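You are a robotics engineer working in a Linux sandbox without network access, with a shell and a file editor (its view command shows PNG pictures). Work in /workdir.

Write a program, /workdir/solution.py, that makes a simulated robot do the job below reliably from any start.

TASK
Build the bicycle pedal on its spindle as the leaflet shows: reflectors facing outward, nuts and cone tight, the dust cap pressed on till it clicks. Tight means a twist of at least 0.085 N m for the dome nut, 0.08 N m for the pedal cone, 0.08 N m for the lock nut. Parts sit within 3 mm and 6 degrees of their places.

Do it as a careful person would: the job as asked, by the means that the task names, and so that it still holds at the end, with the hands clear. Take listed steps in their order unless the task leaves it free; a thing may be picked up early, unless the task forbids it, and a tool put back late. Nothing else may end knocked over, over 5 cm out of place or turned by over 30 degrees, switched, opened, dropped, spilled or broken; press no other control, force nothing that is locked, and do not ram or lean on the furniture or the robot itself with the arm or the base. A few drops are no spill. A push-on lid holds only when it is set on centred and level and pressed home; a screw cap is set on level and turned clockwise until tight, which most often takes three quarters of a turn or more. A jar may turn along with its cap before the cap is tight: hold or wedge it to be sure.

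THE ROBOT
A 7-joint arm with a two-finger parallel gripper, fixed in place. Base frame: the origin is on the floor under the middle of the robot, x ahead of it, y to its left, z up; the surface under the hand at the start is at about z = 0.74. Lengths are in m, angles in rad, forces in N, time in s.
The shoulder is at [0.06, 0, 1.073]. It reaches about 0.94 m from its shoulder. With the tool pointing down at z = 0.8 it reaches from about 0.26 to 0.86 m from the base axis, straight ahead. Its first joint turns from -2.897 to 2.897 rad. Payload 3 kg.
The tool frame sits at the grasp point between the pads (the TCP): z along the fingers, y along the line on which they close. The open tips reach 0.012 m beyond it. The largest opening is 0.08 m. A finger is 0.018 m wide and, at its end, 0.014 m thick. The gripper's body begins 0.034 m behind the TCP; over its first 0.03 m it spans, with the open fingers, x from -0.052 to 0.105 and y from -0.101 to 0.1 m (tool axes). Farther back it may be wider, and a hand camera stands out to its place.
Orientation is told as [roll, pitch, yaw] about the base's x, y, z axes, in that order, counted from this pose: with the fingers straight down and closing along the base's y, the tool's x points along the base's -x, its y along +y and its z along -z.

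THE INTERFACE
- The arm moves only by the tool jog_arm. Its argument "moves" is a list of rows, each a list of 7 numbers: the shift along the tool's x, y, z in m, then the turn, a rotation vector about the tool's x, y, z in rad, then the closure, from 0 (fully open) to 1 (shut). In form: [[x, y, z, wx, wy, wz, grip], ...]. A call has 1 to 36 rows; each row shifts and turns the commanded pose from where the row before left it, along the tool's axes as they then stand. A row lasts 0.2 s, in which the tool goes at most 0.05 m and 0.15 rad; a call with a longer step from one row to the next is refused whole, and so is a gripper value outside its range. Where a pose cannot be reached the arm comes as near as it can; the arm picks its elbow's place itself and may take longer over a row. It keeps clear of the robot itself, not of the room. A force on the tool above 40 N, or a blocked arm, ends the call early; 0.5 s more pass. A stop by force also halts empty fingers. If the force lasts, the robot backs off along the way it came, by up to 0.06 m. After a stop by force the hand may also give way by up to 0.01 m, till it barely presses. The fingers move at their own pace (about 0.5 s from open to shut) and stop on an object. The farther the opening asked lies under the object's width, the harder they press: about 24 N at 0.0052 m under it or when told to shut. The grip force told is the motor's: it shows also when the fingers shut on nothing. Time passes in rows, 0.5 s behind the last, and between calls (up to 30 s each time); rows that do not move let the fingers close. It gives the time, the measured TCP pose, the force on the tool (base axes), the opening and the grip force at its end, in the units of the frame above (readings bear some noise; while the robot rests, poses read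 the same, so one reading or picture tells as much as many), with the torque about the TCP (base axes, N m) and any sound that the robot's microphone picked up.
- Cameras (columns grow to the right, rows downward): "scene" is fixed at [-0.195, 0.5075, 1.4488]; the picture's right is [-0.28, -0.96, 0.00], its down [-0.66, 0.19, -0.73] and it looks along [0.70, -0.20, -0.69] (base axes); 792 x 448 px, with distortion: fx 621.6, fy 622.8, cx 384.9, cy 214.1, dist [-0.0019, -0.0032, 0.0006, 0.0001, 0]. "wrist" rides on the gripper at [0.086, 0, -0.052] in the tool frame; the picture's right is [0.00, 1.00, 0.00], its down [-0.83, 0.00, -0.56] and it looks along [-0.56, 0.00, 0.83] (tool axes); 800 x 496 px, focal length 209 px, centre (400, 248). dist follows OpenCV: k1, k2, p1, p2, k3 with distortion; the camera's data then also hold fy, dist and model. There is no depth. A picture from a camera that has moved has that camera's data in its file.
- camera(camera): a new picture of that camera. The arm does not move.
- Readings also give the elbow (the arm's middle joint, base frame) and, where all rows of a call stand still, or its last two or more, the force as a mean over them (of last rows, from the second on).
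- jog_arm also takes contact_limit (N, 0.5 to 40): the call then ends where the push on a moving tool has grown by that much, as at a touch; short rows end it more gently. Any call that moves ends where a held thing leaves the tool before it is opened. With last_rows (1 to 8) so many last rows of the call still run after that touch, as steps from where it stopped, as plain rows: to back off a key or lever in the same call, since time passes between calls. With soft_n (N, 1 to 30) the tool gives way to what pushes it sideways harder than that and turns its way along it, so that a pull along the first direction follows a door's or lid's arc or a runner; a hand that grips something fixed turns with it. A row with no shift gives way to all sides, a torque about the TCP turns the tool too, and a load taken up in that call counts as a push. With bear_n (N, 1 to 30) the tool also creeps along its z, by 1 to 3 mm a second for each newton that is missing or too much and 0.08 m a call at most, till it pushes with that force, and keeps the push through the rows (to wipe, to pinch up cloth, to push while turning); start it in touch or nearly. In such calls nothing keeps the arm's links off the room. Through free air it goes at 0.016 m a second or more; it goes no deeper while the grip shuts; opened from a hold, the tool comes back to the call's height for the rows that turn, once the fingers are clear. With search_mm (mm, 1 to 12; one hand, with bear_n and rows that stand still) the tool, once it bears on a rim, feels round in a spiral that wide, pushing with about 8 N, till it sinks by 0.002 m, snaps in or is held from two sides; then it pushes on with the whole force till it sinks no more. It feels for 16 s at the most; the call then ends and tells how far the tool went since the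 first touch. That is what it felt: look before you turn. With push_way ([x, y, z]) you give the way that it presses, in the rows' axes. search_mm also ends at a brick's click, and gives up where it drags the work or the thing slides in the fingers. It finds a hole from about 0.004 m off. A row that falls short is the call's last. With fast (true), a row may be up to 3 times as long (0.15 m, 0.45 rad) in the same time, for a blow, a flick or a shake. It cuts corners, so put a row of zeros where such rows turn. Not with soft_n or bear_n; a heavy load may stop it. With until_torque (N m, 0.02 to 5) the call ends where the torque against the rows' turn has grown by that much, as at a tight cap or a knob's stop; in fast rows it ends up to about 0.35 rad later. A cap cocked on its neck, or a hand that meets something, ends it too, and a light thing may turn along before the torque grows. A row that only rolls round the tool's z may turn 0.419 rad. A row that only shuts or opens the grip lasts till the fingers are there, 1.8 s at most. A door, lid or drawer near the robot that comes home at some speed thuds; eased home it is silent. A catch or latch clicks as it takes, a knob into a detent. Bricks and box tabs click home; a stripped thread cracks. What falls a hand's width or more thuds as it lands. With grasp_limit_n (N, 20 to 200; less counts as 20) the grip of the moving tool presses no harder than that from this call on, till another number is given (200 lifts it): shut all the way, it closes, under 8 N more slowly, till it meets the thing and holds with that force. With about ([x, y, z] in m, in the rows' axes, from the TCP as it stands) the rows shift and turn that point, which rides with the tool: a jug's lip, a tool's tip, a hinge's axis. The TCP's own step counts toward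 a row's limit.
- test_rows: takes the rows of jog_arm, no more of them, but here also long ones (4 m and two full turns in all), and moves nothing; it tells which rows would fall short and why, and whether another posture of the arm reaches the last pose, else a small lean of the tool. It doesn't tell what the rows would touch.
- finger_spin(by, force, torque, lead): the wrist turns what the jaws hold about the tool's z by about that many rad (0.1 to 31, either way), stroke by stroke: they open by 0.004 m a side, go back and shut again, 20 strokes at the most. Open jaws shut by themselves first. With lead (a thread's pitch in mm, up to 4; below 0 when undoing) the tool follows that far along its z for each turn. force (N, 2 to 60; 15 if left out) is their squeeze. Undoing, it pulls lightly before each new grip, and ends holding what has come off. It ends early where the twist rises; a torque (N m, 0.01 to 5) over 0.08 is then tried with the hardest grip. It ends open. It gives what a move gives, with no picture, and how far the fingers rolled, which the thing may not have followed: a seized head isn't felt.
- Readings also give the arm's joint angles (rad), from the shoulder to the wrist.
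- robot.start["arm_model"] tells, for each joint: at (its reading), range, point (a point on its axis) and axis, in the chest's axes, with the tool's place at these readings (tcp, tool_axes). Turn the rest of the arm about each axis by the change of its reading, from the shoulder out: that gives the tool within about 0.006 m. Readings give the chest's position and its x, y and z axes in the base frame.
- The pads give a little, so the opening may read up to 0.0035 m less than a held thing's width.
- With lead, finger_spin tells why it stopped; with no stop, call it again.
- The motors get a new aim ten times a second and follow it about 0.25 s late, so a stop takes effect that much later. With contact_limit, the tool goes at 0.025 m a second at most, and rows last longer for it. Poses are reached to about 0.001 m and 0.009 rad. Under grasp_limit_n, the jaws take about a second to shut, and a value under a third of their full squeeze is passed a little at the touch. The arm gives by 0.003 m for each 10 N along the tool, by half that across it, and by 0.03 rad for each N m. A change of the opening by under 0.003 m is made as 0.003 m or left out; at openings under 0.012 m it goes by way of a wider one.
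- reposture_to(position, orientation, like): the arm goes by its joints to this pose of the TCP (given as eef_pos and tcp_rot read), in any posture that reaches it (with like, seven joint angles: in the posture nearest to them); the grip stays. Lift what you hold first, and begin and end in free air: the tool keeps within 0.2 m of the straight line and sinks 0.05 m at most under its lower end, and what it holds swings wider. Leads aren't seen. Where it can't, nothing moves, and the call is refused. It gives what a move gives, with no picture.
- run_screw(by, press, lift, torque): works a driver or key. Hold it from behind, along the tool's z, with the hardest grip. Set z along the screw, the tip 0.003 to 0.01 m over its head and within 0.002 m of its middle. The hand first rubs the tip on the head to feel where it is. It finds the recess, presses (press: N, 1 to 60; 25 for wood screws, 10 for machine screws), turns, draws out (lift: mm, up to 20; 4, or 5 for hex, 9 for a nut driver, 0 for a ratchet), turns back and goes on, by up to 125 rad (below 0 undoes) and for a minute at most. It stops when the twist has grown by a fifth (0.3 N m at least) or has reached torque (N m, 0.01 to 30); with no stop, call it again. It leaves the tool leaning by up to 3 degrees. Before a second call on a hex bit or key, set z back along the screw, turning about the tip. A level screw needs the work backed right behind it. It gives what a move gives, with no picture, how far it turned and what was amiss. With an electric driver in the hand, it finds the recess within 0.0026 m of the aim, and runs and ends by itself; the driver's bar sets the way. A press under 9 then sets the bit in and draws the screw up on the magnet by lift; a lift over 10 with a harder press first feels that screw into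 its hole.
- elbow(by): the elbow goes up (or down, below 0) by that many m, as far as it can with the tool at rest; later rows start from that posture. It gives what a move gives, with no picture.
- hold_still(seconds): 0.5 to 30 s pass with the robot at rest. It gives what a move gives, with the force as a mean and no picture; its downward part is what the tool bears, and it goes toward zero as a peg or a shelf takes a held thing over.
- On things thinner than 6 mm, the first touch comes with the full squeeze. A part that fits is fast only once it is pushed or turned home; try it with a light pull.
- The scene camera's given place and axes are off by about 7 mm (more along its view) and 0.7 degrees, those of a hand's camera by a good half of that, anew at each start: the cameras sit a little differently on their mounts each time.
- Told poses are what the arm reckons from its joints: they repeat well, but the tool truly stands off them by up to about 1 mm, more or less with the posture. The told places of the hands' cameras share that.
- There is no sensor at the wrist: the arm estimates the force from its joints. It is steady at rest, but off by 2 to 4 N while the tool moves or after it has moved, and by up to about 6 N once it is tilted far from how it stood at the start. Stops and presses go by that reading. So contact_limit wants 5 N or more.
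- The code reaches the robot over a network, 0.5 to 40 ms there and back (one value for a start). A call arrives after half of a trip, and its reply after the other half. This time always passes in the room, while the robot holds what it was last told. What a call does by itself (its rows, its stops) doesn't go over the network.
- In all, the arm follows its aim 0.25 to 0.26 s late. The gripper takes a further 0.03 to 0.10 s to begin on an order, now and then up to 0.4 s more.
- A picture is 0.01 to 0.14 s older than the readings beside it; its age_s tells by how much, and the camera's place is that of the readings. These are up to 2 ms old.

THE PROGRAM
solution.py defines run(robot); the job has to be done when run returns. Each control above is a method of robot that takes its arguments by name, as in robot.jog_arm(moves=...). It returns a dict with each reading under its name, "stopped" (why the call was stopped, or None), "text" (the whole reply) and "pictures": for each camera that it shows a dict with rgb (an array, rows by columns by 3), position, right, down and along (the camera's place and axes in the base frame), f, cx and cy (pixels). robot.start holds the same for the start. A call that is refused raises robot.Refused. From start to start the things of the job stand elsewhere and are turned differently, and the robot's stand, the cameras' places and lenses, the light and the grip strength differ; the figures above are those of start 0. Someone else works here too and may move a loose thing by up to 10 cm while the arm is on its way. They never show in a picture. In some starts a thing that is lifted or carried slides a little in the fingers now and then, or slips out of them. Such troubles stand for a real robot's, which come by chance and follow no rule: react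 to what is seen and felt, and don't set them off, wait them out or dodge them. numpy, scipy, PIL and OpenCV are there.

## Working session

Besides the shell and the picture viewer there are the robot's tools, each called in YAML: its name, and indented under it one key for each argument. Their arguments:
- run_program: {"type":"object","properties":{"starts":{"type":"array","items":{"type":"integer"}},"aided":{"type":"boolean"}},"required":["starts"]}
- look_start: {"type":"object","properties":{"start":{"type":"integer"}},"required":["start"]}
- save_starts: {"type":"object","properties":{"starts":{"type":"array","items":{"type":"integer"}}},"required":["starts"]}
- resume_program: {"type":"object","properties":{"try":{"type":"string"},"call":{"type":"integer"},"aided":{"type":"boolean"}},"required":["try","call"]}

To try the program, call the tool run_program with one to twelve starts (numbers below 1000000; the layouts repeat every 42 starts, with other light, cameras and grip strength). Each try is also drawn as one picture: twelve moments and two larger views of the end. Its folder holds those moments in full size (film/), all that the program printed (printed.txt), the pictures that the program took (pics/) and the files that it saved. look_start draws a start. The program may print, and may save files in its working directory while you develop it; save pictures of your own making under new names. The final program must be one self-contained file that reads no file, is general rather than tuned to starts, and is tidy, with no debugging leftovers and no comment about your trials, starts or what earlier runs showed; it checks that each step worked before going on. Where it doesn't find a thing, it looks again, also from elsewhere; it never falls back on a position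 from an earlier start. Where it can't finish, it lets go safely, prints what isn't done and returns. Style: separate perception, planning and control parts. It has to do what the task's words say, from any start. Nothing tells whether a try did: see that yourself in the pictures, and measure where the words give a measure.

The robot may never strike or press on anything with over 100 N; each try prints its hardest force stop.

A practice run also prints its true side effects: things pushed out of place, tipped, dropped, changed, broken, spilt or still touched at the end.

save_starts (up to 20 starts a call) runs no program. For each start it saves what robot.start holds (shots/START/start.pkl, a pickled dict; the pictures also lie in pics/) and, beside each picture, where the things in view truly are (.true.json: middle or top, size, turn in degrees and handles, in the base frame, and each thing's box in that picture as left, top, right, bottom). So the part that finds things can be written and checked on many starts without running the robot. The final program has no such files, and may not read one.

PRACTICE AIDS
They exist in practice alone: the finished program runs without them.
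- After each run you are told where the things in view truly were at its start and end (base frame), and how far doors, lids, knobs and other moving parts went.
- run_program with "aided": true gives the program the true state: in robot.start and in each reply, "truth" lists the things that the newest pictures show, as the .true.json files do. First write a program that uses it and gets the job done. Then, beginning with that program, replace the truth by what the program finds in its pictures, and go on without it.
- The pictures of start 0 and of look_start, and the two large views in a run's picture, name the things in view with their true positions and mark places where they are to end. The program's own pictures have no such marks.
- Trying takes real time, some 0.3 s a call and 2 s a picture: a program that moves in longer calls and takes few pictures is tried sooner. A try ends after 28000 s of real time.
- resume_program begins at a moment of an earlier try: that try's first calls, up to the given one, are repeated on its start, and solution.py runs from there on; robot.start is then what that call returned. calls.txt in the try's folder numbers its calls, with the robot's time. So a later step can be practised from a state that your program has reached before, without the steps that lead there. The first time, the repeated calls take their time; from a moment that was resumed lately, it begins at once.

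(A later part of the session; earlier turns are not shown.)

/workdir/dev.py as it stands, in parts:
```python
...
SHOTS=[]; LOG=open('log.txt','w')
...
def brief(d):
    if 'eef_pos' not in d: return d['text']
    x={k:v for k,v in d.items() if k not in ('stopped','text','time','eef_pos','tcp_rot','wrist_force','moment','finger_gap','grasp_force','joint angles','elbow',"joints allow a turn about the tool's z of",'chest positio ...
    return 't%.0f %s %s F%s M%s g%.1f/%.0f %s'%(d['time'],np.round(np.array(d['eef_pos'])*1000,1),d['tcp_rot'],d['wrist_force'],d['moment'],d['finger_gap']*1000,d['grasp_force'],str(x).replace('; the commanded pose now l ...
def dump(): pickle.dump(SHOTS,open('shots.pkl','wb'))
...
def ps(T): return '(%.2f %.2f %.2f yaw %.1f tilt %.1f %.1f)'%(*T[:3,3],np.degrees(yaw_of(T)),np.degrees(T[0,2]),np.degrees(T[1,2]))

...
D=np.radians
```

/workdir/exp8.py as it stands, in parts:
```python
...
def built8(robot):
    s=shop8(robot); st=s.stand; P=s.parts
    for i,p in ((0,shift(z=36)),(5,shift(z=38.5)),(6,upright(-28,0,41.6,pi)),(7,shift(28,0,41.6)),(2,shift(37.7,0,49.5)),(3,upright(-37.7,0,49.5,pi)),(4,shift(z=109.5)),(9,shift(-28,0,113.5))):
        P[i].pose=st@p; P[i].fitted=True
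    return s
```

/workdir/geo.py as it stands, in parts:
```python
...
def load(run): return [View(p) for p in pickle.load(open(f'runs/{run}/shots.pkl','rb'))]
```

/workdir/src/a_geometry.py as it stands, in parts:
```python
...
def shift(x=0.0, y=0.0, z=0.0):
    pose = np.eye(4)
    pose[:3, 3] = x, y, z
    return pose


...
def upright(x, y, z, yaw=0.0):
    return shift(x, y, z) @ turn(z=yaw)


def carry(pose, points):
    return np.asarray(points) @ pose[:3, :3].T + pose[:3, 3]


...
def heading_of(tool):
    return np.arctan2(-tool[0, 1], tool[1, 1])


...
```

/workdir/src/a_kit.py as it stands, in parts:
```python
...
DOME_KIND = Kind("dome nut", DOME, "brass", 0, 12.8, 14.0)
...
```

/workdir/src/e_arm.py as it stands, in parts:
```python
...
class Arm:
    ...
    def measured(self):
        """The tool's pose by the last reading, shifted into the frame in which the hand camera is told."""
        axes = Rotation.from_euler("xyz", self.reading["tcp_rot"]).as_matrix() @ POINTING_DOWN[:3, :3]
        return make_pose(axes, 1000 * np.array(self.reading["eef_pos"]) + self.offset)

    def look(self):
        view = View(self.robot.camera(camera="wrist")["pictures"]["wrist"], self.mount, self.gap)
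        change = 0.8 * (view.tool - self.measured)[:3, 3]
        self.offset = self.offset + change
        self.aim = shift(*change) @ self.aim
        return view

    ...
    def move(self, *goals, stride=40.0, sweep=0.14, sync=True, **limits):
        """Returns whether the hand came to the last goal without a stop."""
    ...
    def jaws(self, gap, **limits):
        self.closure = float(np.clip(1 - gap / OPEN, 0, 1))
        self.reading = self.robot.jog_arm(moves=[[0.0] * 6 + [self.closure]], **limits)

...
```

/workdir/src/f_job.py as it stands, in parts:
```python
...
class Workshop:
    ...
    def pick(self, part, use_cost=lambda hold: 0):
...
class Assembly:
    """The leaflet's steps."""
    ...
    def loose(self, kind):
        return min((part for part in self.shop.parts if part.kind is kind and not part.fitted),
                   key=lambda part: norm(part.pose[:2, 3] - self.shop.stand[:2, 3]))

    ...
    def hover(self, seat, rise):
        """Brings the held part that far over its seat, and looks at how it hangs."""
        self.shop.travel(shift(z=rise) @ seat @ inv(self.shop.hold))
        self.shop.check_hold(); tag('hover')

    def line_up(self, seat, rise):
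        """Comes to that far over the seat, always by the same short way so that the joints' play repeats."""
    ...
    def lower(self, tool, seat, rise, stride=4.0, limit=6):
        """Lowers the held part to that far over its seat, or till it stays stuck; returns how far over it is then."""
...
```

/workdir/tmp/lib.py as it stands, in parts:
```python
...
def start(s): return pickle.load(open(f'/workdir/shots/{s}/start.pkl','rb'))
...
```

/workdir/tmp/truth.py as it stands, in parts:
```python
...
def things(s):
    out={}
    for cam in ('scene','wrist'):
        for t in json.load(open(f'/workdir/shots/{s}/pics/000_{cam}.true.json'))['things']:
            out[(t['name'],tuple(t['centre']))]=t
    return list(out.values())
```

```bash
cd /workdir && cat src/e_arm.py src/f_job.py dev.py exp8.py mk.sh tmp/lib.py vw.py
```

```text
# ======================================================================================
# Control
# ======================================================================================

class Dropped(Exception):
    """The held part has left the fingers."""


class Setback(Exception):
    """A step went wrong in a way that another attempt may mend."""


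class Arm:
    """Moves the hand to poses in the base frame, keeping track of the pose last commanded."""

    def __init__(self, robot):
        self.robot, self.reading = robot, robot.start
        self.mount = CAMERA_MOUNT
        self.closure = float(np.clip(1 - self.gap / OPEN, 0, 1)) if self.reading["grasp_force"] < 5 else 1.0
        self.offset = np.zeros(3)
        self.aim = self.measured

    @property
    def gap(self):
        return 1000 * self.reading["finger_gap"]

    @property
    def force(self):
        return np.array(self.reading["wrist_force"])

    @property
    def measured(self):
        """The tool's pose by the last reading, shifted into the frame in which the hand camera is told."""
        axes = Rotation.from_euler("xyz", self.reading["tcp_rot"]).as_matrix() @ POINTING_DOWN[:3, :3]
        return make_pose(axes, 1000 * np.array(self.reading["eef_pos"]) + self.offset)

    def look(self):
        view = View(self.robot.camera(camera="wrist")["pictures"]["wrist"], self.mount, self.gap)
        change = 0.8 * (view.tool - self.measured)[:3, 3]
        self.offset = self.offset + change
        self.aim = shift(*change) @ self.aim
        return view

    def rows_to(self, goals, stride, sweep):
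        """Rows that lead straight from goal to goal, and the commanded pose after each."""
        rows, poses = [], [self.aim]
        for goal in goals:
            start = poses[-1]
            count = path_length(start, goal, stride, sweep)
            for share in np.arange(1, count + 1) / count:
                step = inv(poses[-1]) @ between(start, goal, share)
                slide, swing = step[:3, 3].round(1), rotvec(step).round(3)
                rows.append([*map(float, slide / 1000), *map(float, swing), self.closure])
                poses.append(poses[-1] @ shift(*slide) @ turn(*swing))
        return rows, poses

    def move(self, *goals, stride=40.0, sweep=0.14, sync=True, **limits):
        """Returns whether the hand came to the last goal without a stop."""
        rows, poses = self.rows_to(goals, stride, sweep)
        for first in range(0, len(rows), 36):
            self.reading = self.robot.jog_arm(moves=rows[first:first + 36], **limits)
            stop = self.reading["stopped"]
            if stop:
                self.aim = self.stop_pose(poses[first:first + 37]) if "row's line" in stop else self.measured
                if "left the tool" in stop:
                    raise Dropped
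                return False
        self.aim = poses[-1]
        slack = (self.measured - self.aim)[:3, 3]
        self.aim = shift(*(0.3 * slack * (sync and norm(slack) < 1.5))) @ self.aim
        return True

    def stop_pose(self, poses):
        """After a touch, the commanded pose is that point of the rows' path which lies nearest to the tool."""
        measured, options = self.measured, []
        for start, end in zip(poses, poses[1:]):
            way, rest = (np.r_[step[:3, 3], 100 * rotvec(step)] for step in (inv(start) @ end, inv(start) @ measured))
            share = np.clip(way @ rest / max(way @ way, 1e-9), 0, 1)
            options.append((norm(rest - share * way), between(start, end, share)))
        miss, pose = min(options, key=lambda option: option[0])
        return pose if miss < 3 else measured

    def go(self, *goals, **options):
        """Moves through free air, and makes sure of having arrived."""
        for _ in range(3):
            if not self.move(*goals, goals[-1], **options):
                raise Setback(f"the arm was stopped: {self.reading['stopped']}")
            miss = inv(self.aim) @ self.measured
            if norm(miss[:3, 3]) < 1.6 and norm(rotvec(miss)) < 0.013:
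                return
            self.aim, goals = self.measured, goals[-1:]
        if norm(miss[:3, 3]) > 4:
            raise Setback("the arm does not reach its goal")

    def jaws(self, gap, **limits):
        self.closure = float(np.clip(1 - gap / OPEN, 0, 1))
        self.reading = self.robot.jog_arm(moves=[[0.0] * 6 + [self.closure]], **limits)

    def spin(self, **how):
        """One call of the robot's own nut turning, which ends with open jaws."""
        self.reading = self.robot.finger_spin(**how)
        self.aim, self.closure = self.measured, float(np.clip(1 - self.gap / OPEN, 0, 1))


# ======================================================================================
# The job
# ======================================================================================

IN_HAND = np.array([1.5, 0.3, 1.0, 0.015, 0.06, 0.05])
SEATED = np.array([1.5, 1.5, 1.0, 0.015, 0.015, 0.08])
FRAME_Z, TREAD_Z, PLATE_Z, BARREL_TOP = 38.6, 3.1, 71.2, 83.5


class Workshop:
    """Knows where things are, and fetches parts."""

    def __init__(self, arm):
        self.arm = arm
        self.stand = self.tray = self.leaflet = None
        self.parts = []
        self.held = self.hold = None

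    def obstacles(self, *but):
        things = [(STAND, self.stand), (TRAY, self.tray), (LEAFLET, self.leaflet)]
        things += [(part.kind.shape, part.pose) for part in self.parts if part not in (self.held, *but)]
        return [(shape, pose) for shape, pose in things if pose is not None]

    def screens(self, *but):
        """The things that may hide a part from the camera."""
        near = self.arm.aim[:3, 3]
        things = [thing for thing in self.obstacles(*but) if norm(thing[1][:2, 3] - near[:2]) < 250]
        return things + ([(self.held.kind.shape, self.arm.measured @ self.hold)] if self.held not in (None, *but) else [])

    def travel(self, goal):
        load = [(self.held.kind.shape, self.hold)] if self.held else []
        self.arm.go(*route(self.arm.aim, goal, self.arm.gap, self.obstacles(), load))

    def pick(self, part, use_cost=lambda hold: 0):
        arm, kind = self.arm, part.kind
        tool = grasp_for_fitting(kind, part.pose, self.obstacles(part), use_cost)
        if tool is None:
            raise Setback("no grasp")
        arm.jaws(kind.width + SPARE_GAP)
        self.travel(drawn_in(shift(z=26) @ tool @ shift(x=-25)))
        above = arm.look(); tag(kind.name + ' top')
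        sigma = ON_TABLE * [1, 1, 1, 1, 1, 1 if kind.period else 1e-4]
        if kind is REFLECTOR_KIND:
            sigma = np.array([3, 3, 0.3, 0.02, 0.02, 0.1])
        seen = fit_pose(kind.shape, part.pose, [above], sigma, COARSE, self.screens(part))
        tool = seen @ inv(part.pose) @ tool
        arm.go(drawn_in(shift(z=26) @ tool), tool, stride=15)
        close = arm.look(); tag(kind.name + ' pre')
        part.pose = fit_pose(kind.shape, seen, [above, close], sigma, FINE, self.screens(part))
        note(kind.name, ps(part.pose), 'agree %.2f' % agreement(kind.shape, part.pose, [above, close], self.screens(part)),
             'off', (inv(close.tool) @ part.pose @ inv(seen) @ tool)[:3, 3].round(2))
        arm.jaws(0)
        if abs(arm.gap - kind.width + 1) > 2.5:
            raise Setback(f"the jaws closed to {arm.gap:.1f} mm on the {kind.name}")
        hold = inv(close.tool) @ part.pose
        self.held, self.hold = part, shift(y=-carry(hold, [0, 0, kind.grip_height - 6])[1]) @ hold
        arm.go(drawn_in(shift(z=22) @ arm.aim), stride=10)

    def check_hold(self):
        """Looks at the part in the fingers; returns the view."""
        view, kind = self.arm.look(), self.held.kind
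        sigma = IN_HAND * [1, 1, 1, 1, 1, 1 if kind.period else 1e-3]
        pivot = shift(*carry(inv(self.hold), [0, 0, 5]))
        spins = (0, -0.13, 0.13, -0.26, 0.26) if kind in (FRAME_KIND, PLATE_KIND) else (0,)
        guesses = [view.tool @ shift(z=5 + slide) @ turn(y=pitch) @ shift(z=-5) @ self.hold @ turn(z=spin)
                   for slide in (0, 4) for pitch in (0, -0.1, 0.1) for spin in spins]
        seen, score = best_fit(kind.shape, guesses, [view], sigma, axes=view.tool[:3, :3], pivot=pivot)
        hold = inv(view.tool) @ seen
        note(' held change', (hold - self.hold)[:3, 3].round(2), np.degrees(rotvec(hold @ inv(self.hold))).round(1),
             'agree %.2f <- %.2f' % (agreement(kind.shape, seen, [view]), agreement(kind.shape, view.tool @ self.hold, [view])))
        if not (kind.grip_height > 20 or kind is PLATE_KIND) and abs((hold - self.hold)[2, 3]) < 1.5:
            seen = fit_pose(kind.shape, view.tool @ self.hold, [view], [1.5, .3, .1, .005, .005, .1 if kind.period else 1e-4], (4, 3, 2.5, 2, 1.5, 1.5), axes=view.tool[:3, :3])
            hold = inv(view.tool) @ seen
            note(' tight z  ', (hold - self.hold)[:3, 3].round(2), np.degrees(rotvec(hold @ inv(self.hold))).round(1), '%.2f' % agreement(kind.shape, seen, [view]))
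        self.hold = hold
        return view

    def release(self, gap=None):
        part = self.held
        part.pose = self.arm.measured @ self.hold
        self.held = None
        self.arm.jaws(gap or part.kind.width + 10)


class Assembly:
    """The leaflet's steps."""

    def __init__(self, shop):
        self.shop, self.arm = shop, shop.arm
        self.frame, self.treads, self.plate = None, {}, None

    def loose(self, kind):
        return min((part for part in self.shop.parts if part.kind is kind and not part.fitted),
                   key=lambda part: norm(part.pose[:2, 3] - self.shop.stand[:2, 3]))

    def placing_cost(self, kind, seat, hold):
        tool = seat @ inv(hold)
        if not reachable(tool):
            return np.inf
        return twist_cost(tool) + crowding(clearances(tool, kind.width + 10, [(LEAFLET, self.shop.leaflet)]), 30)

    def best_seat(self, kind, seats, hold):
        return min(((self.placing_cost(kind, seat, hold), seat) for seat in seats), key=lambda pair: pair[0])

    def inspect(self, headings, height=165.0):
        """Views of the stand from those headings (counted from its long axis) that the arm can take up."""
        stand, views = self.shop.stand, []
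        tools = [stand @ tool_pose((0, 0, height), heading) @ shift(x=-15) for heading in headings]
        tools = sorted((tool for tool in tools if reachable(tool)), key=twist_of)
        if abs(twist_of(tools[-1]) - twist_of(self.arm.aim)) < abs(twist_of(tools[0]) - twist_of(self.arm.aim)):
            tools.reverse()
        for tool in tools:
            self.shop.travel(tool)
            views.append(self.arm.look()); tag('inspect')
        return views

    def remeasure(self, part, views, sigma=SEATED):
        screens = self.shop.screens(part)
        guesses = [part.pose @ upright(0, 0, rise, spin) for rise in (0, 4) for spin in (0, -0.15, 0.15)]
        part.pose, score = best_fit(part.kind.shape, guesses, views, sigma, screens)
        note(' seen', part.kind.name, ps(inv(self.shop.stand) @ part.pose), '%.2f' % score)
        return score

    def hover(self, seat, rise):
        """Brings the held part that far over its seat, and looks at how it hangs."""
        self.shop.travel(shift(z=rise) @ seat @ inv(self.shop.hold))
        self.shop.check_hold(); tag('hover')

    def line_up(self, seat, rise):
        """Comes to that far over the seat, always by the same short way so that the joints' play repeats."""
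        arm, hold = self.arm, self.shop.hold
        goal = shift(z=rise) @ seat
        tool = goal @ inv(hold)
        run_in = carry(turn(z=bearing_of(seat[:3, 3])), [0, 2, 4])
        for _ in range(4):
            arm.move(shift(*run_in) @ tool, tool, tool, sync=False)
            miss = (goal - arm.measured @ hold)[:2, 3]
            note('  line', miss.round(2))
            if norm(miss) < 0.2:
                break
            tool = shift(*miss) @ tool
        return shift(z=-rise) @ tool

    def lower(self, tool, seat, rise, stride=4.0, limit=6):
        """Lowers the held part to that far over its seat, or till it stays stuck; returns how far over it is then."""
        left = np.inf
        while True:
            self.arm.move(shift(z=rise) @ tool, stride=stride, contact_limit=limit)
            before, left = left, (self.arm.measured @ self.shop.hold - seat)[2, 3]
            note('  lowered to', (self.arm.measured @ self.shop.hold - seat)[:3, 3].round(2), self.arm.force, bool(self.arm.reading['stopped']))
            if not self.arm.reading["stopped"] or left < rise + 1.5 or before - left < 1.5:
                return left

    def simple(self, kind, seats, entry, rise, hover=10):
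        part = self.loose(kind)
        self.shop.pick(part, lambda hold: self.best_seat(kind, seats, hold)[0] if kind.headings else 0)
        seat = self.best_seat(kind, seats, self.shop.hold)[1]
        self.hover(seat, entry + hover)
        tool = self.line_up(seat, entry + 1.5)
        left = self.lower(tool, seat, rise)
        return part, seat, tool, left

# ---- development helpers ----
import pickle,time
T0=time.time()
SHOTS=[]; LOG=open('log.txt','w')
class Spy:
    def __init__(s,robot): s.r=robot; s.start=robot.start; s.Refused=robot.Refused; s.last=robot.start; s.n=0
    def __getattr__(s,name):
        def call(**kw):
            d=getattr(s.r,name)(**kw); s.n+=1
            if name=='camera':
                p=dict(d['pictures'][kw['camera']]); p['tag']=str(s.n); p['cam']=kw['camera']; p['read']={k:v for k,v in s.last.items() if k not in('pictures','truth')}; p['truth']=d.get('truth'); SHOTS.append(p)
                LOG.write('%d camera %s shot %d\n'%(s.n,kw['camera'],len(SHOTS)-1))
            else:
                if 'eef_pos' in d: s.last=d
                LOG.write('%d r%.0f %s %s %s\n'%(s.n,time.time()-T0,name,{k:(len(v) if k=='moves' else v) for k,v in kw.items()},brief(d)))
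            LOG.flush(); return d
        return call
def brief(d):
    if 'eef_pos' not in d: return d['text']
    x={k:v for k,v in d.items() if k not in ('stopped','text','time','eef_pos','tcp_rot','wrist_force','moment','finger_gap','grasp_force','joint angles','elbow',"joints allow a turn about the tool's z of",'chest position','chest axes','pictures','truth','mean force','arm_model')}
    return 't%.0f %s %s F%s M%s g%.1f/%.0f %s'%(d['time'],np.round(np.array(d['eef_pos'])*1000,1),d['tcp_rot'],d['wrist_force'],d['moment'],d['finger_gap']*1000,d['grasp_force'],str(x).replace('; the commanded pose now lies on the row\'s line, as far along as the tool got','').replace('the force on the tool changed by as much as was asked','touch') if x else '')
def dump(): pickle.dump(SHOTS,open('shots.pkl','wb'))
def tag(t): SHOTS[-1]['tag']=t
def ps(T): return '(%.2f %.2f %.2f yaw %.1f tilt %.1f %.1f)'%(*T[:3,3],np.degrees(yaw_of(T)),np.degrees(T[0,2]),np.degrees(T[1,2]))

def note(*a): LOG.write('# '+' '.join(map(str,a))+'\n'); LOG.flush()
D=np.radians

MOUNT8=CAMERA_MOUNT@shift(.71,-.55,4.26)@turn(0,-.00113,-.0017)
def shop8(robot):
    arm=Arm(Spy(robot)); arm.mount=MOUNT8; s=Workshop(arm)
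    s.stand=upright(287.4,501.4,740,D(-44.8)); s.tray=upright(416.2,440.5,740,D(-53.2)); s.leaflet=upright(531,661,740,D(-40))@shift(y=-96.5)
    s.parts=[Part(k,s.tray@p) for k,p in TRAY_PLACES]
    for k,x,y,a in ((FRAME_KIND,214.9,366.7,83),(TREAD_KIND,76.5,572.9,-62),(TREAD_KIND,289,573.9,-135),(DOME_KIND,460,290.2,0),(DOME_KIND,152.2,662,0),(CONE_KIND,312.9,288.4,0),(LOCK_NUT_KIND,373.8,362.3,143),(CAP_KIND,174.2,601.9,0)):
        s.parts.append(Part(k,upright(x,y,740,D(a))))
    return s
def rounds(seat,n=24): return [seat@turn(z=2*pi*i/n) for i in range(n)]
def built8(robot):
    s=shop8(robot); st=s.stand; P=s.parts
    for i,p in ((0,shift(z=36)),(5,shift(z=38.5)),(6,upright(-28,0,41.6,pi)),(7,shift(28,0,41.6)),(2,shift(37.7,0,49.5)),(3,upright(-37.7,0,49.5,pi)),(4,shift(z=109.5)),(9,shift(-28,0,113.5))):
        P[i].pose=st@p; P[i].fitted=True
    return s
cat src/*.py dev.py exp8.py body.py > solution.py
import sys,pickle,glob
sys.path.insert(0,'/workdir'); sys.path.insert(0,'/workdir/tmp')
for f in sorted(glob.glob('/workdir/src/*.py')): exec(open(f).read())
from mont import mont
from truth import things
D=np.radians
def start(s): return pickle.load(open(f'/workdir/shots/{s}/start.pkl','rb'))
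def tool_of(r): return make_pose(Rotation.from_euler("xyz", r["tcp_rot"]).as_matrix() @ POINTING_DOWN[:3, :3], 1000*np.array(r['eef_pos']))
def ps(T): return '(%.2f %.2f %.2f yaw %.1f tilt %.1f %.1f)'%(*T[:3,3],np.degrees(yaw_of(T)),np.degrees(T[0,2]),np.degrees(T[1,2]))
MOUNT8=CAMERA_MOUNT@shift(.71,-.55,4.26)@turn(0,-.00113,-.0017)
def shots(run): return pickle.load(open(glob.glob('/workdir/runs/'+run+'*')[0]+'/shots.pkl','rb'))
def view(p,mount=MOUNT8): return View(p,mount,1000*p['read']['finger_gap'])
def overlay(v,items,sc=3,pad=25,box=None,label='',rot=True,occl=()):
    im=cv2.resize((255*(v.image[...,::-1]/255)**.75).astype(np.uint8),None,fx=sc,fy=sc,interpolation=cv2.INTER_CUBIC); allp=[]
    for sh,P in items:
        _,px,_=v.model_edges(sh,P,occl); allp.append(px)
        for q in (px+.5)*sc: cv2.circle(im,(int(q[0]),int(q[1])),1,(0,0,255),-1)
    allp=np.concatenate(allp)
    if box is None:
        if len(allp)==0: return np.zeros((20,20,3),np.uint8)
        box=np.r_[allp.min(0)-pad,allp.max(0)+pad].clip(0).astype(int)
    x0,y0,x1,y1=np.array(box)*sc; im=im[y0:y1,x0:x1]
    im=cv2.rotate(im,cv2.ROTATE_180) if rot else im.copy(); cv2.putText(im,label,(4,16),0,.55,(0,255,255),2); return im
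import sys,cv2,pickle,numpy as np,glob
from mont import mont
run=sorted(glob.glob('runs/*'))[-1] if sys.argv[1]=='-' else glob.glob('runs/'+sys.argv[1]+'*')[0]
S=pickle.load(open(run+'/shots.pkl','rb'))
sel=[int(x) for x in sys.argv[2].split(',')] if len(sys.argv)>2 and sys.argv[2]!='-' else range(len(S))
x0,y0,x1,y1=[int(x) for x in sys.argv[3].split(',')] if len(sys.argv)>3 else (300,60,500,330)
cols=int(sys.argv[4]) if len(sys.argv)>4 else 5; sc=min(4,1700/cols/(x1-x0))
ims=[]
for i in sel:
    im=(255*(cv2.rotate(S[i]['rgb'][...,::-1].copy(),cv2.ROTATE_180)/255)**.75).astype(np.uint8)[y0:y1,x0:x1]
    im=cv2.resize(im,None,fx=sc,fy=sc,interpolation=cv2.INTER_CUBIC); cv2.putText(im,f"{i} {S[i]['tag']}",(5,18),0,.6,(0,0,255),2); ims.append(im)
mont(ims,'tmp/m1.png',cols)
```

resume_program:
  try: "021_start8"
  call: 329

```text
start 8: the program ran to its end; ended at 1115 s after 61 calls; force stops 0; side effects: none; picture: runs/022_start8/film.png
truly, at the start (base frame, m): pedal ball race middle [0.473, 0.367, 0.762], turned -53.0 degrees; pedal ball race middle [0.519, 0.41, 0.762], turned -53.0 degrees; pedal frame middle [0.216, 0.366, 0.782], turned 83.0 degrees; rubber tread middle [0.078, 0.571, 0.774], turned -62.0 degrees; pedal reflector middle [0.448, 0.506, 0.779], turned 127.0 degrees; rubber tread middle [0.289, 0.572, 0.774], turned -135.0 degrees; pedal reflector middle [0.477, 0.466, 0.779], turned -53.0 degrees; end plate middle [0.416, 0.439, 0.764], turned -53.0 degrees; dome nut middle [0.154, 0.66, 0.747], turned 131.0 degrees; dome nut middle [0.46, 0.289, 0.747], turned 20.0 degrees; pedal cone middle [0.313, 0.287, 0.745], turned -141.0 degrees; lock nut middle [0.374, 0.361, 0.744], turned 143.0 degrees; dust cap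 middle [0.175, 0.601, 0.757], turned -64.0 degrees; pedal parts board middle [0.458, 0.433, 0.753], turned -53.0 degrees; pedal leaflet middle [0.531, 0.661, 0.873], turned -40.0 degrees
truly, at the end (base frame, m): pedal ball race middle [0.289, 0.501, 0.86], turned -36.0 degrees; pedal frame middle [0.289, 0.5, 0.821], turned 133.0 degrees; rubber tread middle [0.268, 0.522, 0.816], turned 134.0 degrees; pedal reflector middle [0.315, 0.471, 0.819], turned -48.0 degrees; rubber tread middle [0.309, 0.478, 0.816], turned -48.0 degrees; end plate middle [0.289, 0.5, 0.852], turned -47.0 degrees; dome nut middle [0.27, 0.521, 0.861], turned 135.0 degrees; dome nut middle [0.308, 0.48, 0.866], turned 31.0 degrees; pedal cone middle [0.289, 0.501, 0.868], turned -179.0 degrees; lock nut middle [0.289, 0.501, 0.878], turned -130.0 degrees; dust cap middle [0.175, 0.601, 0.757], turned -64.0 degrees; pedal parts board middle [0.458, 0.433, 0.753], turned -53.0 degrees; pedal leaflet middle [0.531, 0.661, 0.873], turned -40.0 degrees; hub ball race middle [0.004, 0.753, 0.762], turned -45.0 degrees; pawl middle [-0.028, 0.722, 0.757], turned -45.0 degrees; pawl middle [-0.063, 0.757, 0.757], turned -45.0 degrees
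lock foot (0.03 2.46 143.07 yaw -90.0 tilt 0.1 0.0)
lock search dt 6 (0.45 0.08 139.96 yaw -90.2 tilt -0.2 -0.4) 2] F[-0.1, 2.4, -0.1]   {'the tool went since the first touch': [-0.0016, -0.0022, -0.0032], 'stopped in row 3': 'it sank and bears again, or is held from two sides; the commanded pose is now the measured one'}
lock search2 dt 4 (0.41 0.07 139.86 yaw -90.1 tilt -0.2 -0.4) 4] F[-0.9, 1.9, -1.2]   {'the tool went since the first touch': [0.0, 0.0, -0.0001], 'stopped in row 3': 'it sank and bears again, or is held from two sides; the commanded pose is now the measured one'}
dt 59 148.6 : 19.199 strokes: 7 -34.605390342492065
dt 75 145.5 : 18.012 strokes: 8 stopped: the twist at the wrist rose to the torque asked for 50.19030069997987
dome foot (29.16 -0.10 118.98 yaw 136.8 tilt 0.1 0.1)
dome search dt 4 (27.88 1.10 118.68 yaw 133.9 tilt -0.1 -0.0) 69] F[-1.7, 0.1, 0.3]   {'the tool went since the first touch': [-0.0002, 0.0018, -0.0002], 'stopped in row 3': 'it sank and bears again, or is held from two sides; the commanded pose is now the measured one'}
dome search2 dt 17 (29.33 -1.17 117.57 yaw 130.3 tilt 0.2 -0.8) 6] F[-7.3, 13.5, 4.2]  t1060 [306.9 479.7 869.8] [-0.012, 0.0, 2.806] F[-7.3, 13.5, 4.2] M[0.08, 0.01, -0.11] g12.5/28 {'the tool went since the first touch': [-0.0012, -0.0028, -0.001]}
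0.12 : 0.209 strokes: 2 stopped: the twist at the wrist rose to the torque asked for None
0.2 : 0.995 strokes: 1 None
0.3 : 0.995 strokes: 1 None
0.5 : 0.995 strokes: 1 None
1.0 : 0.995 strokes: 1 None
```

```bash
cd /workdir && ls runs/022_start8 runs/021_start8 && tail -45 runs/022_start8/log.txt | cut -c1-330; grep -rn "dome" runs/021_start8/*.txt | head -5 | cut -c1-600
```

```text
runs/021_start8:
calls.txt
film
film.png
log.txt
pics
printed.txt
shots.pkl
solution.py

runs/022_start8:
calls.txt
film
film.png
log.txt
pics
printed.txt
shots.pkl
solution.py
26 r226 jog_arm {'moves': 15} t1013 [276.8 511.6 904.7] [0.0, -0.002, 2.359] F[-1.0, 0.2, -1.1] M[0.08, -0.02, 0.11] g22.8/0 
27 camera wrist shot 10
28 r228 jog_arm {'moves': 15} t1017 [276.9 490.4 904.6] [0.002, 0.0, -2.347] F[-0.2, 0.5, -0.4] M[0.01, 0.06, 0.11] g22.8/0 
29 camera wrist shot 11
#  seen lock nut (0.05 0.34 132.97 yaw 34.5 tilt 0.6 -0.1) 0.67
30 r229 jog_arm {'moves': 1} t1018 [277.  489.9 904.9] [0.0, 0.0, -2.347] F[0.4, 1.2, 0.2] M[-0.08, 0.13, 0.13] g27.8/0 
31 r232 jog_arm {'moves': 25} t1024 [467.  313.8 778.5] [0.0, 0.0, 1.312] F[-0.3, 1.3, -0.1] M[-0.07, -0.02, 0.11] g27.8/0 
32 camera wrist shot 12
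33 r233 jog_arm {'moves': 5} t1025 [460.  290.  752.3] [0.0, 0.0, 1.312] F[-0.8, 1.2, -0.5] M[-0.11, -0.02, 0.13] g27.8/0 
34 camera wrist shot 13
# dome nut (459.33 289.91 740.05 yaw 0.0 tilt 0.0 -0.0) agree 0.68 off [ 0.51  0.4  -0.24]
35 r234 jog_arm {'moves': 1} t1026 [460.  290.  752.3] [0.0, 0.0, 1.312] F[-0.9, 1.2, -0.4] M[-0.14, -0.04, 0.12] g13.0/29 
36 r235 jog_arm {'moves': 4} t1027 [460.  289.8 774.5] [0.0, 0.0, 1.312] F[-1.1, -0.9, -0.1] M[0.22, -0.09, 0.03] g13.0/29 
37 r239 jog_arm {'moves': 20} t1032 [306.7 481.2 886.1] [-0.002, -0.009, 2.913] F[-0.5, -0.7, -1.9] M[0.15, 0.01, 0.1] g12.7/29 
38 camera wrist shot 14
#  held change [ 0.8   0.14 -1.18] [ 0.2 -3.3 -0. ] agree 0.64 <- 0.58
#  tight z   [-0.14  0.05 -0.01] [ 0. -0. -0.] 0.58
39 r241 jog_arm {'moves': 3} t1033 [308.1 480.3 877.1] [0.004, -0.002, 2.922] F[-0.3, 1.2, 1.0] M[-0.05, 0.07, 0.06] g12.7/29 
#   line [ 0.23 -0.08]
40 r242 jog_arm {'moves': 3} t1034 [308.6 480.4 877.3] [0.002, -0.004, 2.918] F[-2.0, 0.0, -0.6] M[0.11, -0.13, 0.09] g12.7/29 
#   line [-0.25 -0.21]
41 r243 jog_arm {'moves': 3} t1035 [308.2 480.2 877.1] [0.002, -0.004, 2.918] F[-2.3, 0.4, -0.7] M[0.06, -0.15, 0.01] g12.7/29 
#   line [ 0.15 -0.01]
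42 r247 jog_arm {'moves': 11, 'contact_limit': 5} t1037 [307.7 480.7 871.3] [0.002, -0.004, 2.918] F[-2.1, 0.7, 0.2] M[0.13, -0.14, 0.02] g12.7/29 {'stopped in row 8': "touch"}
#   lowered to [-0.65  0.51  5.38] [-2.1  0.7  0.2] True
43 r250 jog_arm {'moves': 6, 'contact_limit': 5} t1039 [307.7 480.7 871.3] [0.002, -0.004, 2.918] F[-2.1, 0.5, 0.3] M[0.12, -0.13, 0.01] g12.7/29 {'stopped in row 4': "touch"}
#   lowered to [-0.65  0.51  5.38] [-2.1  0.5  0.3] True
44 r264 jog_arm {'moves': 3, 'bear_n': 6, 'search_mm': 4} t1043 [307.6 482.5 871. ] [0.003, 0.0, 2.869] F[-1.7, 0.1, 0.3] M[0.02, -0.14, -0.01] g12.5/29 {'the tool went since the first touch': [-0.0002, 0.0018, -0.0002], 'stopped in row 3': 'it sank and bears again, or is held from two sides; the commanded pose is now the measur
45 camera wrist shot 15
46 r316 jog_arm {'moves': 3, 'bear_n': 6, 'search_mm': 4} t1060 [306.9 479.7 869.8] [-0.012, 0.0, 2.806] F[-7.3, 13.5, 4.2] M[0.08, 0.01, -0.11] g12.5/28 {'the tool went since the first touch': [-0.0012, -0.0028, -0.001]}
47 camera wrist shot 16
48 r332 finger_spin {'by': 1.1, 'lead': 1, 'torque': 0.15} t1067 [310.5 473.6 866.2] [-0.004, -0.003, 1.707] F[-0.8, 1.7, 0.0] M[-0.04, -0.12, 0.02] g21.6/0 {'fingers rolled': 1.1, 'strokes': 2}
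49 camera wrist shot 17
50 r335 jog_arm {'moves': 14} t1070 [267.7 520.9 867. ] [0.005, 0.0, 2.879] F[-2.1, 0.6, 0.3] M[0.08, -0.21, 0.14] g21.6/0 
51 r335 jog_arm {'moves': 1} t1071 [267.7 521.  867.2] [0.005, 0.0, 2.879] F[-2.0, 0.7, 0.1] M[0.09, -0.2, 0.13] g21.6/0 
52 r355 finger_spin {'by': 1.0, 'lead': 1, 'torque': 0.12} t1082 [268.3 521.  867.4] [0.0, 0.004, 2.503] F[-0.6, 1.1, -0.2] M[0.01, -0.1, 0.0] g22.6/0 {'fingers rolled': 0.209, 'strokes': 2}
53 r355 jog_arm {'moves': 3} t1084 [267.1 521.1 867.1] [-0.002, -0.005, 2.883] F[0.0, 1.0, 0.0] M[0.0, 0.02, 0.0] g22.6/0 
54 r369 finger_spin {'by': 1.0, 'lead': 1, 'torque': 0.2} t1090 [268.4 521.6 866.8] [0.001, -0.002, 1.879] F[-0.7, 0.3, -0.7] M[0.08, -0.08, 0.02] g22.1/0 {'fingers rolled': 0.995, 'strokes': 1}
55 r370 jog_arm {'moves': 8} t1092 [267.8 520.9 867.1] [0.0, 0.003, 2.883] F[-2.3, 1.3, 0.3] M[-0.15, -0.17, 0.05] g22.1/0 
56 r383 finger_spin {'by': 1.0, 'lead': 1, 'torque': 0.3} t1099 [268.  521.7 866.9] [0.0, 0.002, 1.878] F[-1.1, 0.5, 1.2] M[0.07, -0.01, 0.03] g22.1/0 {'fingers rolled': 0.995, 'strokes': 1}
57 r384 jog_arm {'moves': 8} t1101 [268.  521.1 867.3] [0.003, 0.002, 2.88] F[-1.9, 0.1, -0.4] M[0.15, -0.19, 0.1] g22.1/0 
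58 r396 finger_spin {'by': 1.0, 'lead': 1, 'torque': 0.5} t1107 [268.2 521.3 867. ] [0.002, -0.002, 1.882] F[-0.2, 2.0, 0.1] M[-0.13, -0.07, 0.02] g22.1/0 {'fingers rolled': 0.995, 'strokes': 1}
59 r397 jog_arm {'moves': 8} t1109 [267.8 520.7 867. ] [0.002, 0.007, 2.885] F[-1.9, -0.4, 0.3] M[0.05, -0.19, 0.08] g22.1/0 
60 r409 finger_spin {'by': 1.0, 'lead': 1, 'torque': 1.0} t1115 [268.2 521.2 867.1] [-0.004, 0.004, 1.883] F[-3.2, 0.0, -0.1] M[0.09, -0.29, -0.02] g21.8/0 {'fingers rolled': 0.995, 'strokes': 1}
61 camera wrist shot 18
```

View /workdir/runs/022_start8/film.png

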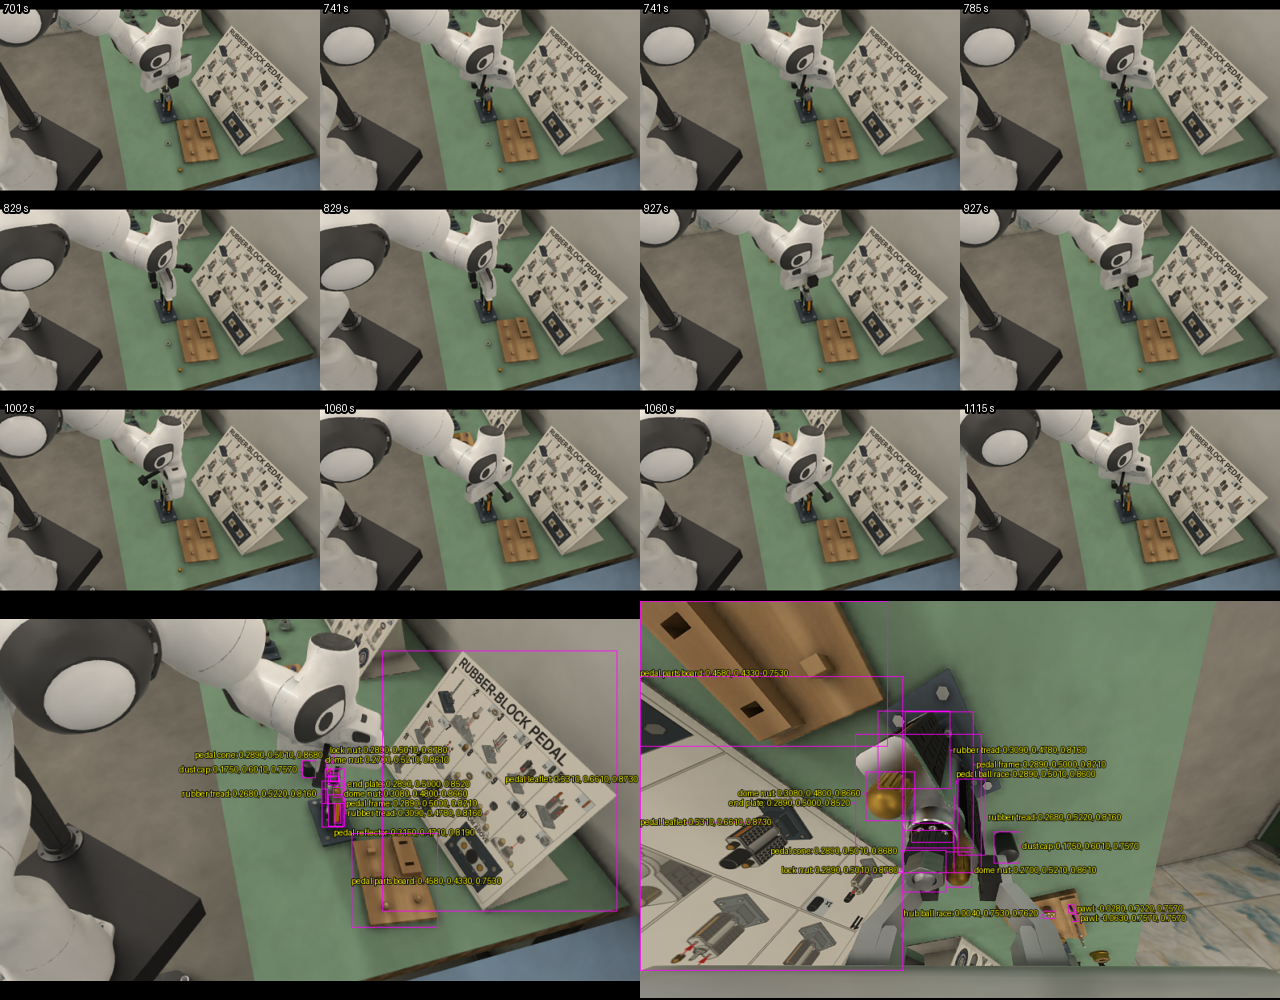

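```bash
cd /workdir
python3 - <<'E'
import pickle
d=pickle.load(open('shots/8/start.pkl','rb')); print(d.keys())
import json
print(json.load(open('shots/8/pics/000_wrist.true.json')).__repr__()[:900])
E
cat > body.py <<'E'
def run(robot):
    s=built8(robot); A=Assembly(s); a=s.arm; st=s.stand
    def true(name,near):
        a.look(); T=SHOTS[-1]['truth']; T=T if isinstance(T,list) else sum([v for v in T.values() if isinstance(v,list)],[])
        c=[t for t in T if t['name']==name]
        t=min(c,key=lambda t:norm(1000*np.array(t.get('middle',t.get('top'))[:2])-near[:2])) if c else None
        return t and {k:v for k,v in t.items() if k not in ('name','box','size','handles')}
    def rows(r,**kw):
        a.reading=a.robot.jog_arm(moves=r,**kw); return a.reading
    try:
        for i,p in ((1,shift(z=117.8)),(10,shift(z=123))): s.parts[i].pose=st@p; s.parts[i].fitted=True
        a.look(); print(str(SHOTS[-1]['truth'])[:300])
        part=A.loose(DOME_KIND); s.pick(part)
        h=heading_of(inv(s.hold)); c=carry(st,[28,0,113.6]); seat=upright(*c,D(135+32)-h)
        A.hover(seat,20); tool=A.line_up(seat,10.5); A.lower(tool,seat,0,1,5); print('dome foot',ps(inv(st)@a.measured@s.hold))
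        print(true('dome nut',c))
        go=1-21/80; z=[0.]*5
        first=[z+[.383,1.]]*3+[z+[0,1.],z+[0,go]]+[z+[-.383,go]]*3
        stroke=[z+[0,go],z+[0,1.]]+first
        r=rows(first); print(brief(r)); a.closure=go; s.held=None
        p=a.aim.copy(); p[2,3]=740+115+12; a.move(p)
        for i in range(13):
            t,t0=a.reading['time'],time.time(); r=rows(stroke*3)
            print(i,'dt %.1f real %.1f'%(r['time']-t,time.time()-t0),r['stopped'],r.get('heard'),true('dome nut',c))
        a.jaws(0)
        for i in range(8):
            r=rows([z+[.1,1.]]+[z+[0,1.]]*2); print('step',r['moment'],r['tcp_rot'][2],true('dome nut',c))
        for i in range(6):
            r=rows([z+[-.05,1.]]+[z+[0,1.]]*2); print('back',r['moment'],r['tcp_rot'][2],true('dome nut',c))
    finally: dump()
E
sh mk.sh
```

```text
dict_keys(['stopped', 'text', 'time', 'eef_pos', 'tcp_rot', 'wrist_force', 'moment', 'finger_gap', 'grasp_force', 'joint angles', 'elbow', 'chest position', 'chest axes', 'pictures', 'arm_model'])
{'time_s': 0.0, 'things': [{'name': 'pedal ball race', 'centre': [0.473, 0.367, 0.762], 'size': [0.019, 0.019, 0.005], 'yaw': -53.0, 'tilt': 0, 'foot_top_z': [0.76, 0.765], 'box': [364, 224, 373, 232]}, {'name': 'pedal ball race', 'centre': [0.519, 0.41, 0.762], 'size': [0.019, 0.019, 0.005], 'yaw': -53.0, 'tilt': 0, 'foot_top_z': [0.76, 0.765], 'box': [385, 242, 393, 249]}, {'name': 'pedal frame', 'centre': [0.216, 0.366, 0.782], 'size': [0.088, 0.031, 0.084], 'yaw': 83.0, 'tilt': 0, 'foot_top_z': [0.74, 0.824], 'box': [320, 57, 384, 91]}, {'name': 'rubber tread', 'centre': [0.078, 0.571, 0.774], 'size': [0.027, 0.024, 0.068], 'yaw': -62.0, 'tilt': 0, 'foot_top_z': [0.74, 0.808]}, {'name': 'pedal reflector', 'centre': [0.448, 0.506, 0.779], 'size': [0.006, 0.016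, 0.059], 'yaw': 127.0, 'tilt': 0, 'foot_top_z': [0.75, 0.809], 'box': [431, 214, 439, 231]}, {'name': 'rubber tread', 'centre'
```

```bash
cd /workdir && python3 - <<'E'
s=open('body.py').read()
s=s.replace("T=SHOTS[-1]['truth']; T=T if isinstance(T,list) else sum([v for v in T.values() if isinstance(v,list)],[])","T=SHOTS[-1]['truth']; T=T if isinstance(T,list) else T['things']")
s=s.replace("t.get('middle',t.get('top'))","t['centre']")
s=s.replace("{k:v for k,v in t.items() if k not in ('name','box','size','handles')}","(t['centre'],t['yaw'],t['tilt'])")
open('body.py','w').write(s)
E
sh mk.sh
```

```text
(no output)
```

resume_program:
  try: "021_start8"
  call: 329
  aided: true

```text
start 8: the program ran to its end; ended at 986 s after 71 calls; force stops 0; side effects: pedal nut1 is still touched; picture: runs/023_start8/film.png
truly, at the start (base frame, m): pedal ball race middle [0.473, 0.367, 0.762], turned -53.0 degrees; pedal ball race middle [0.519, 0.41, 0.762], turned -53.0 degrees; pedal frame middle [0.216, 0.366, 0.782], turned 83.0 degrees; rubber tread middle [0.078, 0.571, 0.774], turned -62.0 degrees; pedal reflector middle [0.448, 0.506, 0.779], turned 127.0 degrees; rubber tread middle [0.289, 0.572, 0.774], turned -135.0 degrees; pedal reflector middle [0.477, 0.466, 0.779], turned -53.0 degrees; end plate middle [0.416, 0.439, 0.764], turned -53.0 degrees; dome nut middle [0.154, 0.66, 0.747], turned 131.0 degrees; dome nut middle [0.46, 0.289, 0.747], turned 20.0 degrees; pedal cone middle [0.313, 0.287, 0.745], turned -141.0 degrees; lock nut middle [0.374, 0.361, 0.744], turned 143.0 degrees; dust cap middle [0.175, 0.601, 0.757], turned -64.0 degrees; pedal parts board middle [0.458, 0.433, 0.753], turned -53.0 degrees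; pedal leaflet middle [0.531, 0.661, 0.873], turned -40.0 degrees
truly, at the end (base frame, m): pedal ball race middle [0.288, 0.5, 0.861], turned -33.0 degrees; pedal frame middle [0.288, 0.5, 0.821], turned 136.0 degrees; rubber tread middle [0.267, 0.521, 0.816], turned 136.0 degrees; pedal reflector middle [0.316, 0.472, 0.82], turned -46.0 degrees; rubber tread middle [0.309, 0.479, 0.816], turned -46.0 degrees; end plate middle [0.288, 0.5, 0.852], turned -45.0 degrees; dome nut middle [0.308, 0.481, 0.862], turned 38.0 degrees; pedal cone middle [0.289, 0.501, 0.868], turned -179.0 degrees; lock nut middle [0.374, 0.361, 0.744], turned 143.0 degrees; pedal parts board middle [0.458, 0.433, 0.753], turned -53.0 degrees; pedal leaflet middle [0.531, 0.661, 0.873], turned -40.0 degrees; snap ring middle [0.05, 0.795, 0.762], turned -45.0 degrees
[{'name': 'pedal ball race', 'centre': [0.289, 0.5, 0.86], 'size': [0.019, 0.019, 0.005], 'yaw': -36.0, 'tilt': 0, 'foot_top_z': [0.858, 0.863]}, {'name': 'pedal frame', 'centre': [0.289, 0.501, 0.821], 'size': [0.088, 0.031, 0.084], 'yaw': 135.0, 'tilt': 0, 'foot_top_z': [0.779, 0.863]}, {'name': '
dome foot (28.27 -0.07 118.98 yaw 136.5 tilt 0.2 0.0)
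([0.308, 0.481, 0.866], 110.0, 0)
t861 [307.1 481.8 871.9] [0.002, 0.002, 2.924] F[-0.4, 0.2, -0.1] M[-0.07, 0.06, 0.01] g20.9/0 
0 dt 8.3 real 16.6 None None ([0.308, 0.48, 0.866], -146.0, 0)
1 dt 7.9 real 15.8 None None ([0.308, 0.481, 0.865], 15.0, 0)
2 dt 8.4 real 15.7 None None ([0.308, 0.481, 0.865], 171.0, 0)
3 dt 8.2 real 15.5 None None ([0.308, 0.481, 0.864], -29.0, 0)
4 dt 8.2 real 15.2 None None ([0.307, 0.48, 0.864], 127.0, 0)
5 dt 8.1 real 16.8 None None ([0.308, 0.48, 0.863], -74.0, 0)
6 dt 8.5 real 17.2 None None ([0.308, 0.481, 0.863], 81.0, 0)
7 dt 8.6 real 16.1 None None ([0.308, 0.48, 0.863], -120.0, 0)
8 dt 8.6 real 16.4 None None ([0.308, 0.48, 0.862], 36.0, 0)
9 dt 8.3 real 15.0 None None ([0.308, 0.48, 0.862], -164.0, 0)
10 dt 8.2 real 15.1 None None ([0.308, 0.48, 0.861], 76.0, 0)
11 dt 7.9 real 14.6 None None ([0.307, 0.48, 0.861], 46.0, 0)
12 dt 8.4 real 15.6 None None ([0.307, 0.481, 0.861], 38.0, 0)
step [0.12, 0.14, -0.03] 2.819 ([0.308, 0.481, 0.861], 39.0, 0)
step [-0.02, -0.02, -0.06] 2.714 ([0.308, 0.481, 0.861], 40.0, 0)
step [-0.01, -0.21, 0.06] 2.616 ([0.308, 0.48, 0.861], 38.0, 0)
step [0.0, -0.07, 0.13] 2.519 ([0.308, 0.48, 0.862], 35.0, 0)
step [0.08, -0.02, 0.16] 2.423 ([0.308, 0.48, 0.862], 35.0, 0)
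step [-0.05, -0.01, 0.11] 2.318 ([0.308, 0.48, 0.862], 35.0, 0)
step [-0.28, -0.02, 0.17] 2.224 ([0.308, 0.48, 0.862], 35.0, 0)
step [-0.02, 0.05, 0.07] 2.114 ([0.308, 0.481, 0.862], 35.0, 0)
back [0.05, -0.15, -0.02] 2.166 ([0.308, 0.481, 0.862], 38.0, 0)
back [0.05, -0.12, -0.03] 2.213 ([0.308, 0.481, 0.862], 39.0, 1)
back [-0.13, 0.05, 0.03] 2.264 ([0.308, 0.481, 0.862], 38.0, 0)
back [0.15, -0.09, -0.02] 2.314 ([0.308, 0.481, 0.862], 39.0, 1)
back [0.07, -0.14, 0.0] 2.365 ([0.308, 0.481, 0.862], 38.0, 0)
back [0.03, 0.18, -0.02] 2.416 ([0.308, 0.481, 0.862], 38.0, 0)
```

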